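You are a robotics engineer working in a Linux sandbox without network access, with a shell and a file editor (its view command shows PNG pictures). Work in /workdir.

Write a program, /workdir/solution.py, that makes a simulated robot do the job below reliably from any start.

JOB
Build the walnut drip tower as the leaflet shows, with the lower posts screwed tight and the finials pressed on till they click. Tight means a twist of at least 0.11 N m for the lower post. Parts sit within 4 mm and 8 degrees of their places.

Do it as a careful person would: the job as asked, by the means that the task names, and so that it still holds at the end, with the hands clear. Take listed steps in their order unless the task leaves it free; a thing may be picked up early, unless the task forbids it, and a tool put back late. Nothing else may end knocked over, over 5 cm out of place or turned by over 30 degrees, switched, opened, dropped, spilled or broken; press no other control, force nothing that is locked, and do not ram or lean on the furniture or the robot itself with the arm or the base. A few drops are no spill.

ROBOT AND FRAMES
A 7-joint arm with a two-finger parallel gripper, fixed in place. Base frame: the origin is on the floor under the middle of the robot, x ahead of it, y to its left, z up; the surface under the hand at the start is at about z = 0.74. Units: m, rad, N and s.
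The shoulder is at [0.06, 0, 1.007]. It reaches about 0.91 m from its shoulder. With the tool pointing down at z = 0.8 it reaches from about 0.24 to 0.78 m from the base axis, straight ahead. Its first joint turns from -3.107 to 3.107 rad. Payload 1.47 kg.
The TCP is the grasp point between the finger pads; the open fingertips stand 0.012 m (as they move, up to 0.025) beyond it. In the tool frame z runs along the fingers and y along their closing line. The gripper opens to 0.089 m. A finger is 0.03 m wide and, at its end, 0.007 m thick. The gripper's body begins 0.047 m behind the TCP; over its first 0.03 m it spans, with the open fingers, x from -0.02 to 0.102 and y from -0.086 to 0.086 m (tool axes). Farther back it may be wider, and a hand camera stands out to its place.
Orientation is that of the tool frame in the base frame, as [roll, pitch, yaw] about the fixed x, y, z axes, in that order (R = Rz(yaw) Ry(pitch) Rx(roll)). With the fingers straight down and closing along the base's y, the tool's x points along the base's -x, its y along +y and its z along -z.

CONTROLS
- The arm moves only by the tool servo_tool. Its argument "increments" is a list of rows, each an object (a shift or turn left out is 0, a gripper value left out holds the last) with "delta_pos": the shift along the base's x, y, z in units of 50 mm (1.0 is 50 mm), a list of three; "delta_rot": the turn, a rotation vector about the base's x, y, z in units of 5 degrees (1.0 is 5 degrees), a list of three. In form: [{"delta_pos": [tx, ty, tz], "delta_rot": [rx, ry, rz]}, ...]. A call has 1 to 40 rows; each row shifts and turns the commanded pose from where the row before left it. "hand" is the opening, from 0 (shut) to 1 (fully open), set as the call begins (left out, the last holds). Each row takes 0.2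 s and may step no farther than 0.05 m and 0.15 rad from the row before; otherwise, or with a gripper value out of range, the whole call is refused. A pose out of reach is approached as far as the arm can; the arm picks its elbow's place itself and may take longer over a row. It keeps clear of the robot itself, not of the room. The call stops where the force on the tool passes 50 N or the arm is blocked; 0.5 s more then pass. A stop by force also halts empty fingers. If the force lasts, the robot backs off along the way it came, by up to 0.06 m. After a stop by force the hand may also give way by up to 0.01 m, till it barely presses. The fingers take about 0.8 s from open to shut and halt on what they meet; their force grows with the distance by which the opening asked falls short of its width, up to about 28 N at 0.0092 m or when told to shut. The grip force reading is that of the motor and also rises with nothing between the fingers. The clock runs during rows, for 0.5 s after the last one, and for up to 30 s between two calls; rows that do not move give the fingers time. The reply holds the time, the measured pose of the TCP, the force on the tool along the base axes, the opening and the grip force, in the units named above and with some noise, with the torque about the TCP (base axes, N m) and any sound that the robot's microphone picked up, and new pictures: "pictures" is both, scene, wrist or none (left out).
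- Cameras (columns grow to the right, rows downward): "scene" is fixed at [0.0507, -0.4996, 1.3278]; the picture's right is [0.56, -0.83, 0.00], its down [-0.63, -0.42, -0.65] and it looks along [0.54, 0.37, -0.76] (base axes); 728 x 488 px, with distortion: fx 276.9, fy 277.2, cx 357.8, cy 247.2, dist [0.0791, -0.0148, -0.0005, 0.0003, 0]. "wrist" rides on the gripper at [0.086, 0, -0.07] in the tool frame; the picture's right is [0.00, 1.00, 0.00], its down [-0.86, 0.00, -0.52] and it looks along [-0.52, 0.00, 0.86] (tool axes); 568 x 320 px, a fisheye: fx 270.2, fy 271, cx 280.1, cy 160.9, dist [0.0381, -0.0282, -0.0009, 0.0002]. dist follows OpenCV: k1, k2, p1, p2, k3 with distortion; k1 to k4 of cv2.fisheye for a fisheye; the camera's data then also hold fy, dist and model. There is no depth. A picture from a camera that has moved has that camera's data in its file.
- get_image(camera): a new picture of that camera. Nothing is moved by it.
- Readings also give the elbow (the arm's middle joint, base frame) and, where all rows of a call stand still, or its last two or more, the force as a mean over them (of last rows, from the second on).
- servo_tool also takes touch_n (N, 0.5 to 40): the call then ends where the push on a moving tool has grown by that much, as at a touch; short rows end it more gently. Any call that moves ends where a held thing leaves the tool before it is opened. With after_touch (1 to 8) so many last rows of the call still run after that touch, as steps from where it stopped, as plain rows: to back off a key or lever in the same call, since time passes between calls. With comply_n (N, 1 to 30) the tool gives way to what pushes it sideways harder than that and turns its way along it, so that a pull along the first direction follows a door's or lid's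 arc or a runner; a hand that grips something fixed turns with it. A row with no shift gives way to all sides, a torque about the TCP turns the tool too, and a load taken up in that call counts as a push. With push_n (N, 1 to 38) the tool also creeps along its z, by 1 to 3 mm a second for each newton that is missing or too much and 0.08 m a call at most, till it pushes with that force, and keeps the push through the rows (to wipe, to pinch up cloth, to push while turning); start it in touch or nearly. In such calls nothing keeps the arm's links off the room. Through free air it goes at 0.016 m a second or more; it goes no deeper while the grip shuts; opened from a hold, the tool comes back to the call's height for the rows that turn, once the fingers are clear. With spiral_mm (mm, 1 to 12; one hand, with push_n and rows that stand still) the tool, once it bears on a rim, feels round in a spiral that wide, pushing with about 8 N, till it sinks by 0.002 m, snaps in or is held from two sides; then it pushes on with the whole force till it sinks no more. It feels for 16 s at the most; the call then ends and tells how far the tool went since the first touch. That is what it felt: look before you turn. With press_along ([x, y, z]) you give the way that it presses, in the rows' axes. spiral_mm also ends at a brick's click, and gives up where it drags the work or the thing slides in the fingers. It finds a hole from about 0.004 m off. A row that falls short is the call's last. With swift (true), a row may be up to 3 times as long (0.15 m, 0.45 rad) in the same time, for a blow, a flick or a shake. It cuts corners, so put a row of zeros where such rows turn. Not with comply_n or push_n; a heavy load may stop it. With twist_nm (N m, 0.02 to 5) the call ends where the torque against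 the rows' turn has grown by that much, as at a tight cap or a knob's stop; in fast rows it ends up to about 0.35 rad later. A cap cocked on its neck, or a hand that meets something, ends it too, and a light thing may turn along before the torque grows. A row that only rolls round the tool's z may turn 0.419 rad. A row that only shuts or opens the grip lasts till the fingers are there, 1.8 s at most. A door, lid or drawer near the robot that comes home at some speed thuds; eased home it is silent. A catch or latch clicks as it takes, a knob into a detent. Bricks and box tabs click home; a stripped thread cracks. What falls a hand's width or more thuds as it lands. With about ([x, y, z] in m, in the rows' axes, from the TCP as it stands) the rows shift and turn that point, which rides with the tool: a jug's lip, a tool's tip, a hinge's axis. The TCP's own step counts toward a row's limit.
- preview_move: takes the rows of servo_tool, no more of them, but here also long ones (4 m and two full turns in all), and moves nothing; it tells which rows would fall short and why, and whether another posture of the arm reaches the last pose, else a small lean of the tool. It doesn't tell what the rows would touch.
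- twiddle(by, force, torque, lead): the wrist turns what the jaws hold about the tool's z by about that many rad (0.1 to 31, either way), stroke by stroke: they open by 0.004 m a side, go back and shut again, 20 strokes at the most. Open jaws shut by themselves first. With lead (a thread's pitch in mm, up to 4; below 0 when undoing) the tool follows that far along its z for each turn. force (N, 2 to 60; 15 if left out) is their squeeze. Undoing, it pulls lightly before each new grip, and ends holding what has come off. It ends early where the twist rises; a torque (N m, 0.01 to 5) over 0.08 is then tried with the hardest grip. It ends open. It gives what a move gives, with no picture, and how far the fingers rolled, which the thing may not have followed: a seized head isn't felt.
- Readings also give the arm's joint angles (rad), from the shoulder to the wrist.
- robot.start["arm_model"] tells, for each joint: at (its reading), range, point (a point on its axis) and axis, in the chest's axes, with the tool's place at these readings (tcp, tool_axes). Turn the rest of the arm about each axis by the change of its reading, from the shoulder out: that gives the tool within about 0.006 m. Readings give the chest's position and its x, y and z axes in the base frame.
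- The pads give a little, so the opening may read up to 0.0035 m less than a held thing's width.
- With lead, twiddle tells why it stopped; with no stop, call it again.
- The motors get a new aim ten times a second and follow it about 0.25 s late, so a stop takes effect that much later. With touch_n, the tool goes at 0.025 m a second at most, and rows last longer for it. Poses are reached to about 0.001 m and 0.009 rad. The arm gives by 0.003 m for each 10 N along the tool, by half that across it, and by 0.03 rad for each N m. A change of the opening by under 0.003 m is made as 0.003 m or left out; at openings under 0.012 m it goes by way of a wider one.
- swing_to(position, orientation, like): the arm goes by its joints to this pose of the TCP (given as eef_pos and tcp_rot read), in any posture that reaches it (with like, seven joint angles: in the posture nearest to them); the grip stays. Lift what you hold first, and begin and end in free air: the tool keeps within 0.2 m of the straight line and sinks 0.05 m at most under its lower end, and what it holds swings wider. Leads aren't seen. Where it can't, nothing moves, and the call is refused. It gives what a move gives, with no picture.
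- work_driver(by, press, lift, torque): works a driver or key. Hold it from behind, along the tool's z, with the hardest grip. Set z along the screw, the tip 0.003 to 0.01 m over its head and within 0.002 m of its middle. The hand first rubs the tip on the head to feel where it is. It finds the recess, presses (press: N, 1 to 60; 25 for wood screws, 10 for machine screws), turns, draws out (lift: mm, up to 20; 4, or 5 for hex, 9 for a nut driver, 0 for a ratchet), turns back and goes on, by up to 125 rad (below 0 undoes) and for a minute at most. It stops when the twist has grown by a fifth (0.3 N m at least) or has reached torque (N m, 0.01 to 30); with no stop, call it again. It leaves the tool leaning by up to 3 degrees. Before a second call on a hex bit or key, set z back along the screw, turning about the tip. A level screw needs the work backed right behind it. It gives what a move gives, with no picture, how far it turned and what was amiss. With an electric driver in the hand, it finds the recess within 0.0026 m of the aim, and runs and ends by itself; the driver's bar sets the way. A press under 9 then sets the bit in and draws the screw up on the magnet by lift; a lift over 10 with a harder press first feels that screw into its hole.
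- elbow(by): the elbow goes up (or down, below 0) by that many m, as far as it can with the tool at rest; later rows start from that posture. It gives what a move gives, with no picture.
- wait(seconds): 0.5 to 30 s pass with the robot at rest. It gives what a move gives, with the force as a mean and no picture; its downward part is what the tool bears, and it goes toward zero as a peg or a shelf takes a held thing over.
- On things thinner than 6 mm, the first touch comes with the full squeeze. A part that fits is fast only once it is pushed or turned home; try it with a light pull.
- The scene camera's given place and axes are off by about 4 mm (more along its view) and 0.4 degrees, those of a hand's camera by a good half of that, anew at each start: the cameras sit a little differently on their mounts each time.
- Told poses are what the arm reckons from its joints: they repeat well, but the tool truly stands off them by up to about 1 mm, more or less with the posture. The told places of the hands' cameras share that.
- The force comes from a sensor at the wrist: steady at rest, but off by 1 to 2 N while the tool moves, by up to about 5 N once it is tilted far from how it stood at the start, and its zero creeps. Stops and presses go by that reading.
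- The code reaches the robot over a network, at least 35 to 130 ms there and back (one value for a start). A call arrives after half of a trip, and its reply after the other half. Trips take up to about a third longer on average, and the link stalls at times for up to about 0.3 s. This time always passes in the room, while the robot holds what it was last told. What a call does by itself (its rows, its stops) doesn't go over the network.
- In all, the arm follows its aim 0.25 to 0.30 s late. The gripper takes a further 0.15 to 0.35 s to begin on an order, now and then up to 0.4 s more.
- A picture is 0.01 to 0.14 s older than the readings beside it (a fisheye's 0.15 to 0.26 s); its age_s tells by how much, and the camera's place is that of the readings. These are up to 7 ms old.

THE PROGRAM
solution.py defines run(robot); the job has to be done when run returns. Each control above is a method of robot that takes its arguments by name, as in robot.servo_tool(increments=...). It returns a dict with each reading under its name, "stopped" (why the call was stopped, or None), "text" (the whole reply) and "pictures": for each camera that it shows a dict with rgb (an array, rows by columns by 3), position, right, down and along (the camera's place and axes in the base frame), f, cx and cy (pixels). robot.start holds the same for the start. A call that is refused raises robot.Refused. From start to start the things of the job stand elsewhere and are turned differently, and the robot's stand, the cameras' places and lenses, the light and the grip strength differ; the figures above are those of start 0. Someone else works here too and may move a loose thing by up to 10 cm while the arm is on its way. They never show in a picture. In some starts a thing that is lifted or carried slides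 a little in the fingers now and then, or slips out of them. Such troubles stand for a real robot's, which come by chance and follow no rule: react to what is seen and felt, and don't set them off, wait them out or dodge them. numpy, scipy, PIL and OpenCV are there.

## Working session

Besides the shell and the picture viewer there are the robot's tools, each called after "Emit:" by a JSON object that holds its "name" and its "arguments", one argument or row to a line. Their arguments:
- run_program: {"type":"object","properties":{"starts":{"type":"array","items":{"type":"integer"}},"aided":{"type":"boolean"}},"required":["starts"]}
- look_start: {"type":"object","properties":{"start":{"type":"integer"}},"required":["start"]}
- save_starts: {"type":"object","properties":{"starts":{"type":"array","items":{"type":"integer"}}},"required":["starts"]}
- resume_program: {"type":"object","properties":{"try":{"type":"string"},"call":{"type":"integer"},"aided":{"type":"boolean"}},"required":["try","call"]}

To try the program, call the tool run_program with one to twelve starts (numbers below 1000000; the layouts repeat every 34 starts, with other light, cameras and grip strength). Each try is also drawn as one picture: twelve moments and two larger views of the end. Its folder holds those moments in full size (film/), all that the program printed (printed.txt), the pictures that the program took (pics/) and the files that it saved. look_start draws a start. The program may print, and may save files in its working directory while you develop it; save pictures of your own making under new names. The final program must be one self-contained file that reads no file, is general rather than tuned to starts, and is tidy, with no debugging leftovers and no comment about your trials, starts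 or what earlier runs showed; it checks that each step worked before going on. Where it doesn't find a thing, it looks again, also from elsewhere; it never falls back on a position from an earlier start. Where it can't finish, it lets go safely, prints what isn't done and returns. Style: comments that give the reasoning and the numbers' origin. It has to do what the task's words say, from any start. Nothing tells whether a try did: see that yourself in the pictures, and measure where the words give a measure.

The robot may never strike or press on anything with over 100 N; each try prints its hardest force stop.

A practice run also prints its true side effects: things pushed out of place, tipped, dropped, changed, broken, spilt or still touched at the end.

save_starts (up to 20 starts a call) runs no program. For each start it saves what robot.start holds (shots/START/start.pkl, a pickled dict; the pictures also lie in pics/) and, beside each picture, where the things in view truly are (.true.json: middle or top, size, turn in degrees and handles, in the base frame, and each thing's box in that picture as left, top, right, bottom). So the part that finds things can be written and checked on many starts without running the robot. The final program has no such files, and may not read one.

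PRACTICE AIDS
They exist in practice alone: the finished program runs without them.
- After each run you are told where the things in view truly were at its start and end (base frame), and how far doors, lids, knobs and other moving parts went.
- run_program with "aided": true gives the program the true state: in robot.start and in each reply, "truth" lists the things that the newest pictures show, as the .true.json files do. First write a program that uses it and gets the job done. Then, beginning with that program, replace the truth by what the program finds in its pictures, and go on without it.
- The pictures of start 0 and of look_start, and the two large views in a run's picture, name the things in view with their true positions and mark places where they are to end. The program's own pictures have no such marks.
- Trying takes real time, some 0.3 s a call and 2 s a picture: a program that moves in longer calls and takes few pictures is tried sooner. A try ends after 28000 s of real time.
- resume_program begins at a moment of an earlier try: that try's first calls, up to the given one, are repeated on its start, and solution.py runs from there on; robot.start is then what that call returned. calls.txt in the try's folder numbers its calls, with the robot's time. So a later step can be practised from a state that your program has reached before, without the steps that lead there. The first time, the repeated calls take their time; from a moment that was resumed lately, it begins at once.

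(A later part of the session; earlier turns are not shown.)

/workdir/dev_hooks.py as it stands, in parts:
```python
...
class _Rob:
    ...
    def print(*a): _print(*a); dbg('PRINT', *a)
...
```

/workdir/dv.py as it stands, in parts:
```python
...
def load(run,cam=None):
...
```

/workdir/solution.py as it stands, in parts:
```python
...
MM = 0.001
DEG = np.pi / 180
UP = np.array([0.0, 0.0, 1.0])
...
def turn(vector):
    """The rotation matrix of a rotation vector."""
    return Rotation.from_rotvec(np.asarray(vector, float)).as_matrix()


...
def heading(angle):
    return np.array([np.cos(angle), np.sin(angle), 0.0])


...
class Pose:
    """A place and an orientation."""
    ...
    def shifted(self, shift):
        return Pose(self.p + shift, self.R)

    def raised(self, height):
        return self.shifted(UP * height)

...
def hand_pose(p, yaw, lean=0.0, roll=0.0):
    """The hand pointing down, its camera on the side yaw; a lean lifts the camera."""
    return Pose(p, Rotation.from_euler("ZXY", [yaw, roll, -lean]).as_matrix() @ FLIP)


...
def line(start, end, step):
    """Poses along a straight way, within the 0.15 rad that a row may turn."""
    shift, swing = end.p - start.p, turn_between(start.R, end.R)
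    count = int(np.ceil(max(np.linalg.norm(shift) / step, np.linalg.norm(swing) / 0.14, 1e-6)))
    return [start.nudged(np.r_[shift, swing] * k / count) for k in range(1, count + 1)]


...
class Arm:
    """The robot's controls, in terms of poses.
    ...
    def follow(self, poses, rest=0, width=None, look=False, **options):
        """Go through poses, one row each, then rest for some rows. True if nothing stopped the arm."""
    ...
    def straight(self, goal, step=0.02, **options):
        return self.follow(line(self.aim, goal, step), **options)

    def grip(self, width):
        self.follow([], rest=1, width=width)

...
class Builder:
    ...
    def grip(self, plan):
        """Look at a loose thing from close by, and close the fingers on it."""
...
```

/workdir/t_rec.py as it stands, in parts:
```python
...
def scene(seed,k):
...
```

```bash
cd /workdir; cat src/60_plan.py; cat dev_hooks.py; cat mk.py; cat /tmp/dj.py; ls runs
```

```text
# --------------------------------------------------------- choosing a grasp

# Where a part is pinched, in mm: the width there, the height of that place, and
# how far the fingertips may reach past it (the deepest hold first).
# The rubber ring would squash across, so it is taken by its wall, off its axis:
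# the edges of the 30 mm finger inside meet the bore 11 mm from the middle.
Band = namedtuple("Band", "width height depths asides off", defaults=[(0, 5, -5, 9, -9), 0])
BANDS = {LOWER_POST: [Band(20, 120, (20, 14))], UPPER_POST: [Band(20, 126, (20, 14))],
         CARAFE: [Band(49.5, 97, (16, 11))], COVER: [Band(54, 14, (10, 6))],
         SHELF: [Band(58, 8, (10, 6))], RING: [Band(15.7, 14, (4, 3), (0,), 19.1)],
         BREW_GLASS: [Band(56, 86, (16, 10))], FILTER: [Band(12, 56, (10, 7))],
         DISH: [Band(59, 15, (11, 7))],
         FINIAL: [Band(21, 11, (9, 6)), Band(21, 14, (6, 4, 2.5), (0, 6, -6, 9, -9, -11, -13))],
         VALVE: [Band(48, 46, (9, 4, 3)), Band(35, 33, (5, 3))],
         WATER_GLASS: [Band(59, 88, (16, 10))], LID: [Band(18, 26, (11, 7))]}

# A part that has fallen is taken from any side and wherever it can be (width, height),
# and where it lies low, with the tips or a corner of the pads (aside, depth).
SPARE_BANDS = {LOWER_POST: [(20, 108), (20, 70), (20, 30)], UPPER_POST: [(20, 114), (20, 70), (20, 30)],
               CARAFE: [(49.5, 90), (81, 35)], COVER: [(54, 11.5), (40, 3)], SHELF: [(58, 6)],
               RING: [(54, 12), (43.4, 3)], BREW_GLASS: [(56, 80), (56, 55), (56, 34)], FILTER: [(12, 51), (48, 2.3)],
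               DISH: [(59, 11), (49, 3)], FINIAL: [(20.5, 9), (20.5, 13)], VALVE: [(48, 44), (35, 33), (10, 17)],
               WATER_GLASS: [(59, 82), (58, 55), (57, 34)], LID: [(18, 20), (61, 9), (54, 3)]}
SPARE_HOLDS = [(0, 14), (0, 8), (6, 7), (-6, 7), (0, 4), (10, 5), (-10, 5), (12, 3), (-12, 3)]
LEANS = np.array([0, 8, -8, 16, -16, 24, -24, 32, 38, 44, 50]) * DEG

# hand: the hand's pose in the part's frame. back: how far it draws back to be clear of the part.
Grasp = namedtuple("Grasp", "hand width opening back balls cost")
Plan = namedtuple("Plan", "thing grasp pick cost")


@lru_cache(None)
def padded_balls(*widths):
    """The hand at some openings, with a margin of 4 mm on all but the fingers, whose place is known best."""
    balls = np.vstack([hand_balls(width) for width in widths])
    balls[balls[:, 3] > 0.01, 3] += 4 * MM
    return balls


def as_grasps(shape, options):
    """Grasps, the best first, from options of (cost, place on the part, width, lean, aside, depth) in mm."""
    found = []
    for (cost, place, width, lean, aside, depth), play in product(options, (12, 6)):
        width, opening = width * MM, min((width + play) * MM, FULL_OPENING)
        hand = hand_pose(np.array(place) * MM, 0, lean)
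        hand = hand.shifted(-hand.R @ [aside * MM, 0, tip_depth(width) - depth * MM])
        balls = padded_balls(width + 2 * MM)
        if (shape.distance(hand.apply(balls[:, :3])) - balls[:, 3]).min() > 0:
            back = tip_depth(opening) - hand.local(shape.skin)[:, 2].min() + 0.018
            found.append(Grasp(hand, width, opening, back, padded_balls(width, opening), cost + 0.3 * (play < 12)))
    return sorted(found, key=lambda grasp: grasp.cost)


@lru_cache(None)
def grasps(shape):
    """The ways to hold a standing part. The best is upright, deep, and in the middle of the pads.

    Off their middle, the fingers keep away from a wall, or their lower corner from the floor.
    """
    return as_grasps(shape, [
        (order + abs(lean) / (25 * DEG) + 0.3 * band.depths.index(depth) + (aside / 12) ** 2 + abs(along) / 60,
         (along, band.off, band.height), band.width, lean, aside, depth)
        for order, band in enumerate(BANDS[shape])
        for lean, depth, aside, along in product(LEANS, band.depths, band.asides, (0,) if shape.round else (0, -30))])


@lru_cache(None)
def spare_grasps(shape):
    """The ways to hold a part that has fallen or is hemmed in."""
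    return as_grasps(shape, [
        (0.3 * order + 6 / depth + (aside / 14) ** 2 + abs(along) / 60, (along, 0, height), width, lean, aside, depth)
        for order, (width, height) in enumerate(SPARE_BANDS[shape])
        for lean, (aside, depth), along in product(np.arange(-180, 180, 7.5) * DEG, SPARE_HOLDS,
                                                   (0,) if shape.round else (0, 30, -30, 60, -60))])


def spins(shape, pose, rolls=(0, -22, 22)):
    """The poses that are one and the same for this part, and in which the fingers close about on the level."""
    if not shape.round:
        return [pose, pose @ Pose([0, 0, 0], turn(UP * np.pi))]
    if np.sin(pose.tilt) < 0.15:
        return [pose @ Pose([0, 0, 0], turn(UP * yaw)) for yaw in np.arange(0, 6.2, 7.5 * DEG)]
    R = turn(UP * bearing(pose.axis)) @ turn([0, pose.tilt, 0])
    return [Pose(pose.p, R @ turn(UP * (side + roll) * DEG)) for side in (0, 180) for roll in rolls]


def best_hold(room, poses, grasp, lift, ignore):
    """Of a part's poses, the one that suits the hand best, as (cost, pose); None if none does."""
    # Most fail at once, as the hand would point upward or reach below the table top.
    ups = np.array([pose.R[2] for pose in poses])
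    heights = np.array([pose.p[2] for pose in poses]) + ups @ grasp.hand.p
    lowest = heights + (ups @ grasp.hand.R @ grasp.balls[:, :3].T - grasp.balls[:, 3]).min(1)
    poses = [poses[k] for k in np.flatnonzero((ups @ grasp.hand.axis < 0.05) & (lowest > TABLE))]
    if not poses:
        return None
    hands = [pose @ grasp.hand for pose in poses]
    arm = postures(hands)
    # What suits: the wrist's joints near their middles, reach to spare, room for the elbow, level pads, fingers down.
    costs = (0.12 * abs(arm.angles[:, 6]) + 0.1 * abs(arm.angles[:, 4]) + np.maximum(0, 1 - arm.spare / 0.02)
             + 3 * np.maximum(0, 0.5 - arm.angles[:, 5]) + 10 * np.maximum(0, 0.12 - room.elbow_room(arm))
             + [4 * abs(hand.R[2, 1]) + 2 * max(0.7 + hand.axis[2], 0) for hand in hands]
             + CHANCE.uniform(0, room.whim, len(hands)))
    usable = [k for k in np.argsort(costs) if arm.spare[k] > 0.003]
    if not usable:
        return None
    best = None
    for k in np.array(usable)[room.gaps([hands[k] for k in usable], grasp.balls, ignore) > 0.8 * MM]:
        if best and costs[k] >= best[0]:
            break
        # A little higher the floor no longer counts, and what is left is the room at the sides.
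        ways = [hands[k].raised(h) for h in np.linspace(0.008, lift, int(lift / 0.012) + 2)]
        ways += [backed(hands[k], d) for d in np.linspace(0.012, grasp.back, int(grasp.back / 0.012) + 1)]
        gap = room.gap(ways, grasp.balls, ignore)
        cost = costs[k] + 2 * max(0, 1 - gap / (8 * MM))
        if gap > 0.8 * MM and (not best or cost < best[0]):
            best = cost, poses[k]
    return best


def skin_balls(thing):
    skin = thing.pose.apply(thing.shape.skin)
    return np.c_[skin, np.zeros(len(skin))]


def plan_move(room, start, thing, lift, places, hover, options):
    """The one of some grasps that serves best both for taking a thing and for setting it in one of the places."""
    best, dead_ends, picks = Plan(None, None, None, np.inf), 0, spins(thing.shape, thing.pose)
    for grasp in options:
        if grasp.cost + 0.3 >= best.cost or dead_ends > 5:
            break
        pick = best_hold(room, picks, grasp, lift, [thing])
        place = pick and best_hold(room, places, grasp, hover, [thing])
        if place and grasp.cost + pick[0] + place[0] < best.cost:
            hand = pick[1] @ grasp.hand
            laden = np.vstack([padded_balls(grasp.width), skin_balls(Thing(thing.shape, grasp.hand.inverse()))])
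            if (room.route(start, backed(hand, grasp.back), padded_balls(grasp.opening))
                    and room.route(hand.raised(lift), place[1].raised(hover) @ grasp.hand, laden, [thing])):
                best = Plan(thing, grasp, pick[1], grasp.cost + pick[0] + place[0])
            else:
                dead_ends += 1
    return best if best.thing else None


def respun(shape, pose, like):
    """The same pose of a part, spun about its axis to be as near as possible to another."""
    if shape.round:
        swing = cross(like.axis, pose.axis) / np.sinc(angle_between(like.axis, pose.axis) / np.pi)
        return Pose(pose.p, turn(swing) @ like.R)
    return max(spins(shape, pose), key=lambda spun: spun.R[:, 0] @ like.R[:, 0])


# ======== development hooks (not part of the final program)
import pickle, time, sys, os, json, traceback
np.set_printoptions(precision=1, suppress=True, linewidth=200)
_HL = [HOLDERS[k] for k in (BREW_GLASS, VALVE, WATER_GLASS)]
_SH = {s.name: s for s in sum(LISTING, [BASE, TRAY, COLLAR, RIBS])}
def _pack(t):
    if t is None: return None
    sh = t.shape
    key = sh.name if sh.name in _SH else (('holder', _HL.index(sh)) if sh in _HL else (type(sh).__name__, sh.name, tuple(sh.half * 2000)))
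    return key, t.pose.p.copy(), t.pose.R.copy(), getattr(t, 'rating', None)
def _unpack(k):
    if k is None: return None
    key, p, R, rating = k
    sh = _SH[key] if isinstance(key, str) else _HL[key[1]] if key[0] == 'holder' else {'Tray': Tray, 'Board': Board}[key[0]](key[1], key[2], [], None)
    if type(sh) is Tray and sh is not TRAY:
        R = R @ turn(UP * np.pi / 2 * (sh.half[0] > sh.half[1])); sh = TRAY
    t = Thing(sh, Pose(p, R), rating or 0)
    return t
def _state(b):
    return dict(fix=b.camera.fix.copy(), gain=b.camera.gain, fixtures=[_pack(t) for t in b.room.fixtures], loose=[_pack(t) for t in b.room.loose],
                tower=[_pack(t) for t in b.room.tower], held=_pack(b.held), table=_pack(b.room.table))
def _restore(b, s):
    b.camera.fix, b.camera.gain = s['fix'], s['gain']
    b.room.fixtures, b.room.loose, b.room.tower = ([_unpack(k) for k in s[n]] for n in ('fixtures', 'loose', 'tower'))
    b.held = _unpack(s['held'])
    b.trays = [t for t in b.room.fixtures if isinstance(t.shape, Tray)]
    b.holders = [t for t in b.room.fixtures if t.shape in _HL]; b.misses = []
    b.room.table = _unpack(s.get('table'))
    b.room.bins = [t for t in b.room.fixtures if t.shape.name == 'bin']
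LOG, TR = [], []
def dbg(*a):
    TR.append(f"[{_R.n} {_R.t:.0f}] " + ' '.join(str(x) for x in a))
class _Rob:
    def __init__(s, r): s.r, s.n, s.t, s.start, s.Refused = r, 0, 0, r.start, r.Refused
    def __getattr__(s, k):
        def f(**kw):
            out = getattr(s.r, k)(**kw); s.n += 1; s.t = out.get('time', s.t)
            txt = out['text']
            extra = [l.split(';')[0].replace('the force on the tool changed by as much as was asked', 'touch') for l in txt.split('\n') if not l.startswith(('hardest', 'stops so', 'time', 'eef', 'tcp', 'joint', 'elbow:', 'chest', 'ft_t', 'grip', 'pict', 'truth', 'wrist_f', 'mean f', 'strokes', 'wrist', 'scene'))]
            if 'elbow' in out and 'eef_pos' in out:
                _p = Pose(out['eef_pos'], Rotation.from_euler('xyz', out['tcp_rot']).as_matrix()); _e = np.linalg.norm(out['elbow'] - postures([_p]).links[0, 4])
                if k == 'elbow': dbg('    elbow', round(s.e * 1000), '->', round(_e * 1000), 'q', np.round(out['joint angles'][:3], 2).tolist())
                s.e = _e
            if k == 'swing_to': dbg('    SWING q', np.round(out['joint angles'][:3], 2).tolist(), out['stopped'])
            if k == 'elbow': pass
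            elif extra and 'eef_pos' in out: dbg('   ', k, round(out['eef_pos'][2] * 1000, 1), np.array(out['wrist_force']), ' / '.join(extra)[:200])
            return out
        return f
def _wrap(name, before=None, after=None):
    old = getattr(Builder, name)
    def new(self, *a, **k):
        ctx = before(self, *a, **k) if before else None
        out = old(self, *a, **k)
        if after: after(self, out, ctx, *a, **k)
        return out
    setattr(Builder, name, new)
def _view(b, v, c):
    f = sys._getframe(2); names = []
    while f and len(names) < 4:
        if f.f_code.co_name not in ('new', 'go', '<listcomp>', 'rise', 'carry', 'build', 'run', '_run'): names.append(f.f_code.co_name)
        f = f.f_back
    LOG.append(dict(n=_R.n, tag='<'.join(names), pic={k: x for k, x in v.picture.items() if k != 'rgb'}, jpg=cv2.imencode('.png', v.picture['rgb'])[1],
                    p=v.hand.p, R=v.hand.R, w=v.width, truth=b.arm.reply.get('truth'), state=_state(b)))
_wrap('view', after=_view)
def _mount(b, step):
    dbg('==== step', len(b.room.tower), step.shape.name, 'cpu', round(time.process_time()), 'q3', b.arm.reply['joint angles'][2])
    pickle.dump(_state(b), open(f'state_{_R.n}.pkl', 'wb')); _flush()
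    return len(b.room.tower)
def _truth(b, t):
    """error of a believed thing against the truth (mm), if aided"""
    key = {'lower post': 'lower post', 'upper post': 'upper post', 'carafe': 'drip carafe', 'lid': 'tower lid'}.get(t.shape.name, t.shape.name)
    c = [u for u in b.arm.reply.get('truth') or [] if key in u['name']]
    if not c: return ''
    u = min(c, key=lambda u: np.linalg.norm(u['centre'] - t.middle)); e = (t.middle - u['centre']) * 1000
    return f"err {e} truetilt {u['tilt']}" if np.linalg.norm(e) < 40 else ''
def _mounted(b, o, c, step, *a):
    t = b.room.tower[-1]; rel = b.room.tower[0].pose.local(t.middle) * 1000 - [step.side * 72, 0, step.seat + t.shape.height * 500]
    dbg('placed', step.shape.name, rel, 'tilt', round(t.pose.tilt / DEG, 1), _truth(b, t))
_wrap('mount', _mount)
_wrap('inspect', after=_mounted)
def _desc(b, t): return f"{t.middle * 1000} tilt {t.pose.tilt / DEG:.0f} r {t.rating:.2f} {_truth(b, t) or 'NOT TRUE'}"
_wrap('hunt', lambda b, l: dbg('hunt', l.shape.name, l.middle * 1000, 'cpu', round(time.process_time())), lambda b, o, c, l: dbg('  FOUND', _desc(b, o), 'cpu', round(time.process_time())))
_wrap('look_close', lambda b, t: (pickle.dump((_pack(t), _state(b), len(LOG)), open(f'close_{_R.n}.pkl', 'wb')), _flush()), lambda b, o, c, t: dbg('  close', len(o), t.shape.name, _desc(b, t)))
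_wrap('track_down', after=lambda b, o, c, *a: dbg('  tracked', o.shape.name, _desc(b, o)))
_wrap('untangle', lambda b, w: dbg('  UNTANGLE', b.arm.pose.p * 1000, np.round(b.arm.reply['joint angles'][:3], 2).tolist()))
_wrap('put_in_holder', after=lambda b, o, c, t: o and dbg('  in holder', t.shape.name))
_wrap('nudge', after=lambda b, o, c, t: dbg('  nudge', t.shape.name, o))
_wrap('set_down', lambda b, p: dbg('  set down at tilt', round(p[0].tilt / DEG)))
_wrap('grip', lambda b, plan: dbg('plan', plan.thing.shape.name, 'pick', np.array(hand_angles(plan.pick @ plan.grasp.hand)) / DEG, 'cost', round(plan.grasp.cost, 2), round(plan.cost, 2), 'at', plan.thing.middle * 1000, 'tilt', round(plan.thing.pose.tilt / DEG)))
_wrap('remeasure', after=lambda b, o, c, t, v: dbg('  remeasure', t.shape.name, len(v), o and f'{(o.middle - t.middle) * 1000} tilt {o.pose.tilt / DEG:.1f} r {o.rating:.2f} z {o.pose.p[2] * 1000:.1f}'))
_wrap('grounded', after=lambda b, o, c, t, v: dbg('  grounded', (o.middle - t.middle) * 1000, _truth(b, o)))
_wrap('check_hold', lambda b, *a: b.grasp.hand.inverse(), lambda b, o, c, *a: dbg('  SLID' if o else '  hold', (b.held.pose.p - c.p) * 1000, turn_between(c.R, b.held.pose.R) / DEG, 'w', b.arm.width, _truth(b, b.carried())))
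_wrap('refit_tower', lambda b, v: b.room.tower[0], lambda b, o, c, v: dbg('  refit', (b.room.tower[0].pose.p - c.pose.p) * 1000, round(wrap(b.room.tower[0].pose.yaw - c.pose.yaw) / DEG, 2), 'support', o and round(o, 2), _truth(b, b.room.tower[0])))
_wrap('insert', after=lambda b, o, c, seat, *a: dbg('  inserted' if o else '  NOT IN', (b.carried().pose.p - seat.p) * 1000, np.array(b.arm.reply["wrist_force"]), np.array(hand_angles(b.arm.pose)) / DEG))
def _stock(b, o, c):
    dbg('fix', b.camera.fix * 1000, 'trays', len(b.trays), 'holders', [((t.middle * 1000).round().astype(int).tolist(), round(float(t.rating), 2)) for t in b.room.fixtures if t.shape in _HL], 'clutter', [(t.shape.half[:2] * 2000).round().tolist() for t in b.room.fixtures if t.shape.name == 'bin'])
    dbg(' | '.join(f"{t.shape.name[:9]} {t.rating:.2f}" + (f" tilt {t.pose.tilt / DEG:.0f}" if t.pose.tilt > .06 else '') for t in b.room.loose))
_wrap('take_stock', after=_stock)
_g = Arm.grip
def _grip(a, w):
    _g(a, w); dbg('    grip', round(w * 1000, 1), '->', round(a.width * 1000, 1), a.reply['grip_force'], np.array(a.reply["wrist_force"]))
Arm.grip = _grip
def _flush(): open('trace.txt', 'w').write('\n'.join(TR) + '\n')
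_move = Builder.move
ARMED = []
def _dropmove(b, poses, **o):
    if ARMED and b.held and sys._getframe(3).f_code.co_name == 'carry':
        ARMED.pop(); k = _RNG.integers(1, max(len(poses) - 1, 2))
        b.arm.follow(poses[:k]); part = b.carried()
        b.arm.follow(poses[k:k + 3], width=b.arm.width + 0.007); b.arm.read(b.robot.wait(seconds=0.6)); b.arm.grip(0.0)
        dbg('  FORCED DROP', part.shape.name, 'row', k, 'of', len(poses), 'foot', part.pose.p * 1000)
        b.held = Thing(part.shape, b.arm.pose.inverse() @ part.pose.shifted((b.arm.pose.p - (part.pose @ b.grasp.hand).p) * .5))
        return _move(b, [], rest=1)
    return _move(b, poses, **o)
Builder.move = _dropmove
def _drops(b):
    base = b.room.tower[0]; OUT = []
    for k in _RNG.permutation(18)[:DROPS]:
        step = STEPS[k]; b.room.tower = [base]
        if np.linalg.norm((b.arm.pose.p - base.pose.p)[:2]) < 0.25 or b.arm.pose.p[2] < 1.2: b.withdraw()
        for s in STEPS[:k]: b.room.tower.append(Thing(s.shape, b.seat(s)))
        parts = [t for t in b.in_turn() if t.shape is step.shape and t.pose.tilt < .1]
        places = spins(step.shape, b.seat(step))
        plan = parts and b.plan(parts[0], places, step.hover * MM)
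        if not plan: continue
        try:
            b.take(plan); ARMED.append(1); b.arm.heard = ''
            b.carry(places, step.hover * MM, plan.grasp)
        except Lost as l:
            if 'slipped' not in str(l): dbg(l); continue
            b.room.tower = [base]; n0 = len(LOG)
            b.look_round(l.thing.middle * [1, 1, 0] + UP * TABLE)
            r = b.robot.get_image(camera='scene'); T = r['truth']
            key = {'carafe': 'drip carafe', 'lid': 'tower lid'}.get(step.shape.name, step.shape.name)
            c = [u for u in T + [u for L in LOG[n0:] for u in L['truth']] if u['name'].endswith(key) and all(np.linalg.norm(u['centre'] - t.middle) > .008 for t in b.room.loose if t.shape is step.shape) and all(np.linalg.norm(np.subtract(u['centre'], o['u']['centre'])) > .008 for o in OUT if o['u'])]
            u = min(c, key=lambda u: np.linalg.norm((u['centre'] - l.thing.middle)[:2])) if c else None
            OUT.append(dict(k=int(k), near=l.thing.middle, views=(n0, len(LOG)), u=u, T=T, scene=r['pictures']['scene'], state=_state(b)))
            print('DROP', key, 'h', round(l.thing.pose.p[2] * 1000 - 740), u and ('went', round(np.linalg.norm((u['centre'] - l.thing.middle)[:2]) * 1000), 'z', round(u['centre'][2] * 1000 - 740), 'tilt', u['tilt']), b.arm.heard.replace('heard: ', ''))
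            if u: b.room.fixtures.append(Thing(Board('bin2', [step.shape.bound * 2000] * 2 + [(u['centre'][2] - TABLE) * 2000], [], None), Pose([*u['centre'][:2], TABLE])))
        except Trouble as t:
            dbg(t)
            if b.held: b.let_go()
        ARMED.clear(); pickle.dump(OUT, open('drops.pkl', 'wb'))
    b.room.tower = [base]; b.survey(offset=5)
    pickle.dump(OUT, open('drops.pkl', 'wb'))
    raise KeyboardInterrupt
_run = run
def run(robot):
    global _R, print
    _R = _Rob(robot); _print = print
    def print(*a): _print(*a); dbg('PRINT', *a)
    if RESUME:
        _R.n = RESUME[1]
        Builder.take_stock = lambda b: _restore(b, RESUME[2])
    global _RNG
    _RNG = np.random.default_rng(int(abs((robot.start['pictures'].get('scene') or {'position': [0.1]})['position'][0]) * 1e6))
    def drops(b):
        try: _drops(b)
        except Trouble as t: dbg(traceback.format_exc()); raise KeyboardInterrupt
    if DROPS: Builder.clear_way = drops
    if FORCE:
        old_take = Builder.take; done = set()
        def take(b, plan):
            old_take(b, plan)
            if plan.thing.shape is b.step.shape and len(b.room.tower) not in done:
                done.add(len(b.room.tower))
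                if _RNG.uniform() < FORCE and len(b.room.tower) >= FROM: ARMED.append(1)
        Builder.take = take
    if STOP < 0:
        def stop(b):
            pickle.dump(_state(b), open('state_0.pkl', 'wb'))
            import resource; dbg('mem', resource.getrusage(0).ru_maxrss / 1000, 'cpu', time.process_time())
            raise KeyboardInterrupt
        Builder.clear_way = stop
    elif STOP:
        old = Builder.mount
        def mount(b, step):
            if len(b.room.tower) > STOP: raise KeyboardInterrupt
            return old(b, step)
        Builder.mount = mount
    try: _run(_R)
    except KeyboardInterrupt: pass
    except Exception: dbg(traceback.format_exc()); _print(traceback.format_exc()[-400:])
    _flush(); pickle.dump(LOG, open('log.pkl', 'wb'))
"""python3 mk.py [final] [stop=N] [resume=RUN:CALL]"""
import sys,glob,pickle,base64
a=dict((x.split('=')+[1])[:2] for x in sys.argv[1:])
s=''.join(open(f).read() for f in sorted(glob.glob('/workdir/src/*.py')))
if 'final' not in a:
    s+=open('/workdir/dev_hooks.py').read()+f"STOP={int(a.get('stop',0))}\nRESUME=None\nDROPS={int(a.get('drops',0))}\nFORCE={float(a.get('force',0))}\nFROM={int(a.get('from',0))}\n"
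    if 'resume' in a:
        run,call=a['resume'].split(':')
        s+=f"import base64\nRESUME=({run!r},{call},pickle.loads(base64.b64decode({base64.b64encode(open(f'/workdir/runs/{run}/state_{call}.pkl','rb').read())!r})))\n"
compile(s,'solution.py','exec'); open('/workdir/solution.py','w').write(s)
import pickle,glob,numpy as np,sys
for f in sorted(glob.glob('runs/02[2-8]_*/log.pkl')):
    L=pickle.load(open(f,'rb')); out=[]; last=None
    for l in L:
        n=len(l['state']['tower'])
        if n<9 or not l['truth']: continue
        d=[u for u in l['truth'] if 'shower' in u['name'] and u['centre'][2]>.95]; g=[u for u in l['truth'] if 'brew' in u['name']]
        if d and g:
            r=(*np.round((np.array(d[0]['centre'])-g[0]['centre'])*1000).astype(int)[:2].tolist(),round(d[0]['centre'][2]*1000),int(d[0]['yaw']),d[0]['tilt'])
            if r[2]<975 and (last is None or abs(r[0]-last[0])+abs(r[1]-last[1])>1 or abs(r[3]-last[3])>1 or r[2]!=last[2] or r[4]!=last[4]):
                out.append(f"{n}{'h' if l['state']['held'] else ''}:{r[0]},{r[1]},{r[2]-970} y{r[3]} t{r[4]}"); last=r
    if out: print(f[5:17],' | '.join(out))
002_start1
004_start0
005_start0
006_start2
007_start0
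008_start0
008_start1
008_start11
008_start13
008_start14
008_start16
008_start18
008_start19
008_start20
008_start21
008_start3
008_start6
009_start3
009_start6
010_start3
011_start0
011_start13
011_start19
011_start21
011_start3
011_start6
012_start6
013_start6
014_start6
015_start0
015_start13
015_start19
015_start21
015_start3
015_start6
016_start0
016_start1
016_start15
016_start16
016_start18
016_start24
016_start26
016_start28
016_start3
016_start32
017_start10
017_start11
017_start12
017_start13
017_start14
017_start2
017_start4
017_start5
017_start6
017_start7
017_start8
017_start9
018_start1
018_start11
018_start15
018_start16
018_start17
018_start19
018_start20
018_start21
018_start26
018_start30
019_start26
020_start11
021_start2
021_start22
021_start23
021_start25
021_start27
021_start29
021_start31
021_start33
022_start2
022_start22
022_start23
022_start25
022_start27
022_start29
022_start31
022_start33
023_start34
023_start36
023_start39
023_start41
023_start53
023_start58
024_start0
025_start101
025_start68
025_start73
025_start76
025_start79
025_start81
025_start86
025_start88
025_start90
025_start93
025_start95
025_start98
026_start81
027_start81
028_start101
028_start103
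028_start105
028_start106
028_start108
028_start111
028_start112
028_start114
028_start116
028_start117
028_start73
028_start90
029_start0
030_start118
030_start119
030_start120
030_start121
030_start122
030_start123
030_start125
030_start128
030_start130
030_start131
030_start133
030_start134
031_start131
032_start131
033_start131
034_start131
035_start131
036_start131
```

```bash
cd /workdir; ls -lt /tmp/*.py | head -20; ls runs/03[1-6]_start131; for r in 034 035 036; do echo == $r; head -c 2500 runs/${r}_start131/printed.txt; done
```

```text
-rw-r--r-- 1 agent agent    762 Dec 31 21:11 /tmp/m.py
-rw-r--r-- 1 agent agent    849 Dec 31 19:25 /tmp/dj.py
-rw-r--r-- 1 agent agent    671 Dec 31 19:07 /tmp/mg.py
-rw-r--r-- 1 agent agent 115217 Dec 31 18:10 /tmp/solution_v7.py
-rw-r--r-- 1 agent agent  13175 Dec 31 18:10 /tmp/e.py
-rw-r--r-- 1 agent agent   1234 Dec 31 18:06 /tmp/st.py
-rw-r--r-- 1 agent agent    908 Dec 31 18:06 /tmp/pt.py
-rw-r--r-- 1 agent agent    497 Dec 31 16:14 /tmp/t1.py
-rw-r--r-- 1 agent agent   1502 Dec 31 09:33 /tmp/a.py
-rw-r--r-- 1 agent agent    511 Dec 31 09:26 /tmp/b.py
-rw-r--r-- 1 agent agent    540 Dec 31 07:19 /tmp/g3.py
-rw-r--r-- 1 agent agent    711 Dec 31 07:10 /tmp/g2.py
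-rw-r--r-- 1 agent agent   1362 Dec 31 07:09 /tmp/g.py
-rw-r--r-- 1 agent agent    617 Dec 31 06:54 /tmp/dry2.py
-rw-r--r-- 1 agent agent    475 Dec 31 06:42 /tmp/q.py
-rw-r--r-- 1 agent agent    128 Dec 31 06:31 /tmp/p.py
-rw-r--r-- 1 agent agent    936 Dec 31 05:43 /tmp/t2.py
-rw-r--r-- 1 agent agent    455 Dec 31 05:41 /tmp/t.py
-rw-r--r-- 1 agent agent    169 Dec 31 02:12 /tmp/t4.py
-rw-r--r-- 1 agent agent    110 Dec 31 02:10 /tmp/t3.py
runs/031_start131:
calls.txt
film
film.png
pics
printed.txt
solution.py

runs/032_start131:
calls.txt
film
film.png
pics
printed.txt
solution.py

runs/033_start131:
calls.txt
film
film.png
pics
printed.txt
solution.py

runs/034_start131:
calls.txt
film
film.png
pics
printed.txt
solution.py

runs/035_start131:
calls.txt
film
film.png
pics
printed.txt
solution.py

runs/036_start131:
calls.txt
exp.pkl
film
film.png
pics
printed.txt
solution.py
== 034
(0.003, 5, 0.01) 45 dish [7] filter [1] glass [1] thud 0
(0.0004, 2, 0.008) 45 dish [] filter [] glass [] thud 0
(0.003, 5, 0.002) 45 dish [] filter [] glass [] thud 0
(0.0004, 5, 0.008) 45 dish [2] filter [1] glass [1] thud 0
== 035
first [ 539 -144  -77  539 -143 -121  538 -144 -154]
on the pin [0 0 0 0 0 0 0 0 0]
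0.0003 1.5 1022.0 1040,96,170/1 . . . . . . . [1579  -48   93  538 -144 -153]
0.0004 3 1021.8 . . . . . [1579  -48   93  538 -144 -153]
0.001 2 1022.2 . . . . . [1579  -48   93  538 -145 -153]
0.001 5 1022.0 . . . . . [1579  -48   93  538 -145 -152]
0.003 5 1021.9 . . . . . [1579  -48   93  538 -144 -153]
0.005 12 1021.6 . . . . . [1579  -48   93  538 -145 -153]
0.002 25 1020.8 . . . . . [1579  -48   93  538 -144 -153]
== 036
[ 0.5378 -0.1437  1.001 ] 0.0584
[ 539 -144  980  -77  538 -144  921 -154]
seat [ 0.5383 -0.1441  0.9912] [ 539 -144  970  -77  538 -144  921 -154]
0 -0.8 0 [-0.7  0.5 -0.2] [ 538 -143  -76] [ 538 -144 -154] -> [ 0  0 10 -1]
1 -0.8 0 [-0.5 -0.4  0.2] [ 538 -144  -67] [ 538 -143 -155] -> [0 0 0 0]
2 -0.8 0 [-1.   0.   0.6] [ 538 -144  -67] [ 538 -143 -155] -> [-1  1  5 -1]
3 -0.8 0 [-0.9  0.1  1.4] [ 539 -144  -62] [ 538 -143 -156] -> [0 0 0 0]
4 -0.8 0.8 [-0.9  0.5  1.5] [ 539 -143  -62] [ 538 -143 -156] -> [0 0 0 0]
5 -0.8 -0.8 [ 0.1 -0.6  1.8] [ 538 -144  -62] [ 538 -143 -155] -> [0 0 0 0]
6 -1.4 0 [-1.1 -0.3  2.2] [ 537 -144  -63] [ 538 -143 -155] -> [0 0 0 0]
7 -0.4 0 [ 0.2 -0.4  3.1] [ 538 -144  -63] [ 538 -143 -155] -> [0 0 0 0]
8 -0.8 0.8 [-0.4  1.1  3. ] [ 537 -142  -63] [ 538 -143 -155] -> [0 0 0 0]
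9 -0.8 -0.8 [-0.4 -0.8  3. ] [ 537 -144  -63] [ 538 -143 -155] -> [0 0 0 0]
10 -1.4 0 [-1.  -0.5  3.1] [ 536 -144  -64] [ 537 -143 -155] -> [0 0 0 0]
11 -0.4 0 [ 0.4 -0.1  3.2] [ 537 -143  -64] [ 537 -143 -155] -> [0 0 0 0]
12 -0.8 1.6 [-1.3  2.4 -1.1] [ 537 -144  -59] [ 537 -144 -154] -> [0 0 0 0]
13 -0.8 -1.6 [-0.8 -1.9  0.7] [ 537 -144  -60] [ 538 -143 -154] -> [ 1  0 -6  0]
14 -2.4 0 [-2.1 -0.1  1.2] [ 537 -144  -65] [ 537 -144 -154] -> [0 0 0 0]
15 0.6 0 [ 0.6 -0.3  1.8] [ 538 -144  -65] [ 538 -144 -154] -> [ 0  0 -1  0]
16 -0.8 1.6 [-0.2  1.2  2.7] [ 537 -142  -66] [ 537 -143 -155] -> [ 0 -2  5  0]
17 -0.8 -1.6 [-0.2 -1.5  3.3] [ 537 -144  -62] [ 537 -144 -155] -> [0 0 0 0]
18 -2.4 0 [-1.3  0.1  4.2] [ 537 -144  -63] [ 537 -143 -153] -> [0 0 0 0]
19 0.6 0 [1.7 1.3 5.3] [ 537 -146  -67] [ 537 -146 -154] -> [0 0 0 0]
20 -0.8 1.6 [-0.6  1.5 -0.4] [ 537 -146  -65] [ 537 -146 -155] -> [0 0 0 0]
21 -0.8 -1.6 [-1.1 -1.7  0.4] [ 538 -145  -66] [ 538 -145 -155] -> [0 0 0 0]
22 -2.4 0 [-2.6 -0.1  0.9] [ 537 -144  -68] [ 537 -145 -156] -> [ 0 -1  0  0]
23 0.6 0 [ 1.3 -0.4  1.9] [ 538 -144  -67] [ 538 -144 -157] -> [1 0 0 0]
```

```bash
cd /workdir; diff runs/036_start131/solution.py /tmp/solution_v7.py | head -100; cat /tmp/m.py; tail -5 runs/036_start131/calls.txt; sed -n 228,262p runs/030_start131/calls.txt | cut -c1-200; python3 /tmp/dj.py
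```

```text
2200,2242d2199
< 
< 
< def run(robot):
<     import pickle
<     arm = Arm(robot)
<     print(arm.pose.p, arm.width)
<     def state(look=False):
<         r = robot.get_image(camera="scene")
<         out = []
<         for key in ("shower", "brew"):
<             u = [u for u in r["truth"] if key in u["name"]]
<             out += [*(np.array(u[0]["centre"]) * 1000), u[0]["yaw"]] if u else [999] * 4
<         return np.round(out).astype(int)
<     print(state())
<     R = arm.aim.R
<     for k in range(12):
<         if not arm.follow(line(arm.aim, arm.aim.raised(-0.002), 0.002), touch_n=4) or arm.reply["wrist_force"][2] > 3: break
<     seat = arm.pose; print("seat", seat.p, state())
<     pin = hand_pose([0.4935, -0.2007, 0.74 + 0.1755 + 0.025], -128 * DEG)
<     log = []
<     def wobble():
<         arm.grip(0.071); arm.straight(seat.raised(0.05), 0.02, rest=3, look=True)
<         pic = arm.reply["pictures"]["wrist"], arm.pose.p, arm.pose.R
<         a = state()
<         arm.follow(line(arm.aim, pin.raised(0.10), 0.03) + line(pin.raised(0.10), pin.raised(0.005), 0.03), rest=2, width=0.0)
<         for k in range(2):
<             arm.follow(line(arm.aim, pin.raised(-0.006), 0.003), touch_n=6); arm.straight(pin.raised(0.003), 0.004, rest=2)
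<         arm.follow(line(arm.aim, pin.raised(0.10), 0.04), rest=1)
<         arm.follow(line(arm.aim, seat.raised(0.05), 0.03), rest=2, width=0.071)
<         b = state(); log.append((pic, a, b)); pickle.dump(log, open("exp.pkl", "wb"))
<         return a, b
<     rng = np.random.default_rng(1)
<     for k, (dx, dy) in enumerate([(-0.8, 0)] * 4 + [(-0.8, 0.8), (-0.8, -0.8), (-1.4, 0), (-0.4, 0)] * 2 + [(-0.8, 1.6), (-0.8, -1.6), (-2.4, 0), (0.6, 0)] * 3):
<         goal = seat.shifted(np.array([dx, dy, 0]) * MM)
<         arm.straight(arm.aim.raised(0.003), 0.003, rest=1)
<         for _ in range(3): arm.straight(goal.raised(0.003), 0.003, rest=1)
<         arm.follow(line(arm.aim, goal, 0.002), touch_n=5, rest=1)
<         at = arm.pose
<         a, b = wobble()
<         print(k, dx, dy, ((at.p - seat.p) * 1000).round(1), a[[0, 1, 3]], a[[4, 5, 7]], "->", (b - a)[[0, 1, 3, 7]])
<         if abs(b - a)[:3].max() > 4: break
<         back = at.shifted(np.r_[(b - a)[:2], 0] * MM)
<         arm.straight(back.raised(0.006), 0.02, rest=1); arm.straight(back.raised(0.0005), 0.003, rest=2); arm.grip(0.0)
exec(open('/workdir/ov.py').read())
L=pickle.load(open('/workdir/runs/036_start131/exp.pkl','rb'))
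cam=Camera(); ims=[]
for k,((pic,p,R),a,b) in enumerate(L):
    v=View(cam,pic,Pose(p,R),0.071)
    d=Thing(DISH,Pose([a[0]*MM,a[1]*MM,0.962])); g=Thing(BREW_GLASS,Pose([a[4]*MM,a[5]*MM,0.874]))
    (d,),sd=fit([d],[v],[0.002,0.002,0,0,0,0],(),(6,4,3,2,1.5,1.2))
    (g,),sg=fit([g],[v],[0.002,0.002,0,0,0,0],[d],(6,4,3,2,1.5,1.2))
    print(k,((d.pose.p-[.538,-.144,0])*1000)[:2].round(2),((g.pose.p-[.538,-.144,0])*1000)[:2].round(2),'rel',((d.pose.p-g.pose.p)*1000)[:2].round(2),round(sd,2),round(sg,2),(b-a)[3])
    if k in (0,19): ims+= [crop(v,d.middle-UP*.02,110,4),crop(v,d.middle-UP*.02,110,4,[d,g])]
cv2.imwrite('v/a.png',vs([hs(ims[:2]),hs(ims[2:])]))
694 1408.0 s servo_tool
695 1408.1 s get_image
696 1409.5 s servo_tool
697 1411.0 s servo_tool
698 1412.9 s servo_tool
228 678.7 s servo_tool
229 680.3 s servo_tool
230 681.4 s servo_tool
231 682.7 s servo_tool
232 683.6 s servo_tool
233 684.4 s servo_tool
234 685.2 s servo_tool
235 686.6 s servo_tool
236 687.9 s servo_tool
237 689.5 s servo_tool
238 691.4 s servo_tool
239 692.4 s servo_tool
240 696.0 s servo_tool
241 697.1 s servo_tool
242 698.7 s servo_tool
243 699.7 s servo_tool
244 701.1 s servo_tool
245 703.7 s servo_tool
246 704.7 s servo_tool
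247 706.2 s servo_tool
248 708.0 s servo_tool
249 712.5 s servo_tool
250 714.7 s servo_tool
251 715.7 s servo_tool
252 717.1 s servo_tool
253 717.9 s servo_tool
254 718.7 s servo_tool
255 719.5 s servo_tool
256 722.5 s servo_tool
257 724.1 s wait
258 725.4 s servo_tool
259 727.6 s servo_tool
260 729.6 s servo_tool
261 730.6 s servo_tool
262 735.9 s servo_tool
025_start101 9:0,0,0 y142 t0
025_start68/ 9:0,-1,0 y74 t0 | 10:0,-1,0 y80 t0
025_start76/ 9:1,0,0 y148 t0 | 15:0,1,0 y149 t0
025_start79/ 9:0,1,0 y85 t0
025_start81/ 9:1,0,0 y-54 t0 | 15:0,1,0 y-66 t0 | 15:-1,0,0 y-63 t0
025_start86/ 9:0,0,0 y-86 t0
025_start88/ 9:0,0,0 y-14 t0
025_start90/ 9:0,0,0 y120 t0 | 16h:0,0,0 y124 t0
025_start93/ 9:1,0,0 y18 t0
025_start95/ 9:0,0,0 y168 t0
025_start98/ 9:1,0,0 y-127 t0 | 12:0,-1,0 y-123 t0 | 14:0,0,0 y-126 t0
027_start81/ 15:0,1,0 y-66 t0
028_start101 9:1,-1,0 y125 t0
028_start103 9:0,0,0 y-83 t0
028_start105 9:0,0,0 y-69 t0
028_start106 9:1,0,0 y25 t0 | 11:0,0,0 y21 t0
028_start108 9:-1,0,0 y50 t0 | 14:-1,0,0 y52 t0
028_start111 9:0,-1,0 y23 t0 | 15:1,0,0 y23 t0
028_start112 9:1,0,0 y-179 t0
028_start114 9:0,1,0 y162 t0
028_start116 9:0,0,0 y-157 t0 | 10:0,0,0 y-150 t0
028_start117 9:0,1,0 y108 t0
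028_start73/ 9:0,-1,0 y68 t0
028_start90/ 9:0,0,0 y120 t0
```

```bash
cd /workdir; python3 - <<'E'
import json,glob
f=sorted(glob.glob('shots/*/pics/*scene.true.json'))[0]
T=json.load(open(f))
T=T if isinstance(T,list) else T.get('things',T)
for u in T:
    if any(k in u['name'] for k in('dish','brew','ring','filter')): print(u)
E
python3 -c "import mujoco; print(mujoco.__version__)"
```

```text
{'name': 'white seat ring', 'centre': [0.384, -0.355, 0.754], 'size': [0.054, 0.054, 0.016], 'yaw': -90.0, 'tilt': 0, 'foot_top_z': [0.746, 0.762], 'box': [376, 280, 399, 300]}
{'name': 'white seat ring', 'centre': [0.384, -0.43, 0.754], 'size': [0.054, 0.054, 0.016], 'yaw': -90.0, 'tilt': 0, 'foot_top_z': [0.746, 0.762], 'box': [405, 295, 429, 318]}
{'name': 'brew glass', 'centre': [0.421, 0.038, 0.793], 'size': [0.056, 0.056, 0.094], 'yaw': 109.0, 'tilt': 0, 'foot_top_z': [0.746, 0.84], 'box': [262, 189, 288, 221]}
{'name': 'stone filter', 'centre': [0.339, 0.101, 0.775], 'size': [0.048, 0.048, 0.058], 'yaw': 156.0, 'tilt': 0, 'foot_top_z': [0.746, 0.804], 'box': [235, 212, 253, 234]}
{'name': 'shower dish', 'centre': [0.254, -0.095, 0.748], 'size': [0.059, 0.059, 0.016], 'yaw': 44.0, 'tilt': 0, 'foot_top_z': [0.74, 0.756], 'box': [257, 268, 283, 290]}
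3.10.0
```

```bash
cd /workdir; cp /tmp/solution_v7.py solution.py; cat >> solution.py <<'E'


def run(robot):
    arm = Arm(robot)
    def state():
        r = robot.get_image(camera="scene")
        out = []
        for key in ("shower", "brew"):
            u = [u for u in r["truth"] if key in u["name"]]
            out += [*(np.array(u[0]["centre"]) * 1000), u[0]["yaw"]] if u else [999] * 4
        return np.round(out).astype(int)
    for k in range(12):
        if not arm.follow(line(arm.aim, arm.aim.raised(-0.002), 0.002), touch_n=4) or arm.reply["wrist_force"][2] > 3: break
    seat = arm.pose
    pin = hand_pose([0.4935, -0.2007, 0.74 + 0.1755 + 0.025], -128 * DEG)
    def wobble():
        arm.grip(0.071); arm.straight(seat.raised(0.05), 0.02, rest=3)
        a = state()
        arm.follow(line(arm.aim, pin.raised(0.10), 0.03) + line(pin.raised(0.10), pin.raised(0.005), 0.03), rest=2, width=0.0)
        for f in (6, 6, 20):
            arm.follow(line(arm.aim, pin.raised(-0.02), 0.003), touch_n=f); arm.straight(pin.raised(0.003), 0.004, rest=2)
        arm.follow(line(arm.aim, pin.raised(0.10), 0.04) + line(pin.raised(0.10), seat.raised(0.05), 0.03), rest=2, width=0.071)
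        return a, state()
    rng = np.random.default_rng(2)
    mid = seat.shifted(np.array([-0.6, 0, 0]) * MM)
    for k in range(48):
        up = mid.raised(0.003)
        for _ in range(2): arm.straight(up, 0.003, rest=1)
        a0 = rng.uniform(0, 6.28)
        spiral = [up.shifted(heading(a0 + j * 0.8) * r * MM) for j, r in enumerate(np.r_[1, 2, np.linspace(2.6, 0, 34)])]
        arm.follow(spiral, rest=2)
        goal = mid
        if k % 2:
            goal = mid.shifted(heading(a0) * 2.2 * MM)
            arm.straight(goal.raised(0.003), 0.001, rest=2)
        arm.follow(line(arm.aim, arm.aim.raised(-0.0035), 0.002), touch_n=4, rest=1)
        at = arm.pose
        a, b = wobble()
        print("wall  " if k % 2 else "spiral", ((at.p - mid.p) * 1000).round(1)[:2], a[[0, 1, 3]], a[[4, 5, 7]], "->", (b - a)[[0, 1, 3, 7]])
        if abs(b - a)[:3].max() > 4: break
        back = Pose([*at.p[:2], seat.p[2]], seat.R).shifted(np.r_[(b - a)[:2], 0] * MM)
        arm.straight(back.raised(0.006), 0.02, rest=1); arm.straight(back.raised(0.0005), 0.003, rest=2); arm.grip(0.0)
        if k % 4 == 3:
            R = turn(UP * rng.uniform(-0.1, 0.1)) @ seat.R
            arm.straight(arm.aim.raised(0.003), 0.003, rest=1)
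E
```

```text
(no output)
```

Emit:
{"name": "resume_program", "arguments": {
  "try": "030_start131",
  "call": 233,
  "aided": true
}}

```text
start 131: the program ran to its end; ended at 2574 s after 955 calls; force stops 0; side effects: slowdrip shower is still touched; picture: runs/037_start131/film.png
truly, at the start (base frame, m): walnut tower base middle [0.538, -0.145, 0.754], turned 52.0 degrees; upper post middle [0.615, 0.09, 0.82], turned -90.0 degrees; tower shelf middle [0.594, -0.425, 0.758], turned -90.0 degrees; white seat ring middle [0.434, -0.355, 0.754], turned -90.0 degrees; upper post middle [0.615, 0.035, 0.82], turned -90.0 degrees; tower shelf middle [0.512, -0.425, 0.758], turned -90.0 degrees; white seat ring middle [0.357, -0.466, 0.754], turned -107.0 degrees; drip carafe middle [0.526, 0.21, 0.796], turned -90.0 degrees; carafe cover middle [0.431, 0.226, 0.753], turned -90.0 degrees; brew glass middle [0.496, 0.046, 0.793], turned -130.0 degrees; stone filter middle [0.445, 0.126, 0.775], turned -90.0 degrees; shower dish middle [0.373, -0.12, 0.748], turned -121.0 degrees; drip valve middle [0.337, -0.557, 0.77], turned 166.0 degrees; water glass middle [0.364, 0.166, 0.794], turned -90.0 degrees; tower lid middle [0.344, -0.371, 0.76], turned -32.0 degrees; lower post middle [0.616, 0.245, 0.824], turned -90.0 degrees
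truly, at the end (base frame, m): walnut tower base middle [0.538, -0.144, 0.754], turned 52.0 degrees; upper post middle [0.615, 0.09, 0.82], turned -90.0 degrees; tower shelf middle [0.538, -0.144, 0.885], turned 52.0 degrees; white seat ring middle [0.434, -0.355, 0.754], turned -90.0 degrees; upper post middle [0.615, 0.035, 0.82], turned -90.0 degrees; tower shelf middle [0.512, -0.425, 0.758], turned -90.0 degrees; white seat ring middle [0.538, -0.143, 0.89], turned -62.0 degrees; drip carafe middle [0.537, -0.144, 0.808], turned -121.0 degrees; carafe cover middle [0.538, -0.145, 0.858], turned -158.0 degrees; brew glass middle [0.538, -0.144, 0.921], turned -117.0 degrees; stone filter middle [0.54, -0.143, 0.931], turned -87.0 degrees; shower dish middle [0.538, -0.143, 0.973], turned -72.0 degrees; drip valve middle [0.337, -0.557, 0.77], turned 166.0 degrees; water glass middle [0.364, 0.166, 0.794], turned -90.0 degrees; tower lid middle [0.344, -0.371, 0.76], turned -32.0 degrees; lower post middle [0.493, -0.201, 0.837], turned -152.0 degrees
iral [0.5 0. ] [ 537 -143  -72] [ 537 -143 -117] -> [0 0 0 0]
wall   [-0.3 -1.7] [ 536 -144  -71] [ 537 -144 -117] -> [0 0 0 0]
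spiral [0.  0.3] [ 536 -143  -71] [ 537 -144 -116] -> [0 0 0 0]
wall   [ 1.5 -0.5] [ 538 -144  -71] [ 537 -144 -116] -> [0 0 0 0]
spiral [ 0.  -0.1] [ 536 -143  -72] [ 536 -144 -117] -> [0 0 1 0]
wall   [-1.3  1.6] [ 537 -143  -71] [ 536 -144 -116] -> [0 0 0 0]
spiral [0.5 0.1] [ 538 -144  -71] [ 537 -144 -116] -> [0 0 0 0]
wall   [-2.1  0.1] [ 536 -144  -71] [ 537 -144 -116] -> [0 1 0 0]
spiral [-0.2 -0.6] [ 538 -144  -71] [ 537 -144 -116] -> [0 0 0 0]
wall   [ 0.4 -1.9] [ 538 -145  -72] [ 538 -144 -117] -> [0 0 0 0]
spiral [-0.1 -0.7] [ 537 -144  -72] [ 538 -144 -117] -> [0 0 0 0]
wall   [-1.8 -0.1] [ 537 -144  -72] [ 537 -144 -117] -> [0 0 0 0]
spiral [0.1 0.3] [ 539 -144  -72] [ 538 -144 -117] -> [0 0 0 0]
wall   [1.2 0.6] [ 539 -143  -72] [ 538 -144 -117] -> [-1  0 -7  0]
spiral [0.1 0. ] [ 538 -144  -79] [ 538 -144 -117] -> [0 0 0 0]
wall   [ 1.7 -1.4] [ 538 -144  -79] [ 538 -144 -117] -> [0 0 0 0]
spiral [ 0.  -0.5] [ 537 -144  -79] [ 538 -144 -117] -> [0 0 0 0]
wall   [ 1.4 -1.7] [ 538 -145  -79] [ 537 -144 -117] -> [0 0 0 0]
spiral [0.2 0.2] [ 537 -144  -79] [ 537 -144 -118] -> [0 1 0 0]
wall   [-1.1 -0.1] [ 537 -144  -79] [ 537 -144 -118] -> [0 0 0 0]
spiral [ 0.4 -0.8] [ 538 -144  -78] [ 537 -144 -118] -> [0 0 0 0]
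wall   [ 1.9 -1.4] [ 538 -145  -77] [ 538 -144 -118] -> [0 1 0 0]
spiral [ 0.4 -0.2] [ 537 -144  -77] [ 537 -144 -119] -> [0 0 0 0]
wall   [-1.4 -1.1] [ 536 -145  -74] [ 537 -144 -119] -> [0 0 0 0]
spiral [-0.4 -0.2] [ 538 -144  -74] [ 537 -144 -119] -> [0 1 0 1]
wall   [-1.8  0. ] [ 537 -144  -73] [ 538 -144 -118] -> [0 0 0 0]
spiral [ 0.6 -0.2] [ 539 -144  -73] [ 538 -144 -118] -> [-1 -1 -5  0]
wall   [-2.2 -0.3] [ 537 -145  -76] [ 538 -144 -119] -> [0 1 0 0]
spiral [ 0.4 -0.2] [ 539 -144  -76] [ 538 -144 -119] -> [-1  0  5  0]
wall   [1.3 1.2] [ 539 -143  -72] [ 539 -144 -119] -> [0 0 0 0]
spiral [ 0.5 -0.1] [ 539 -144  -72] [ 538 -144 -118] -> [0 0 0 0]
wall   [-2.1  0.3] [ 537 -144  -72] [ 538 -144 -117] -> [0 0 0 0]
spiral [ 0.  -0.5] [ 539 -145  -71] [ 538 -144 -116] -> [0 1 0 0]
wall   [ 1.  -1.4] [ 539 -144  -72] [ 538 -144 -117] -> [0 0 0 0]
spiral [-0.7 -0.2] [ 537 -144  -72] [ 538 -144 -117] -> [0 0 0 0]
wall   [-1.8 -0.5] [ 537 -145  -72] [ 538 -144 -117] -> [0 1 0 0]
spiral [0.  0.1] [ 539 -144  -72] [ 538 -144 -117] -> [0 0 0 0]
wall   [-1.6  1.8] [ 538 -143  -72] [ 538 -144 -117] -> [0 0 0 0]
```

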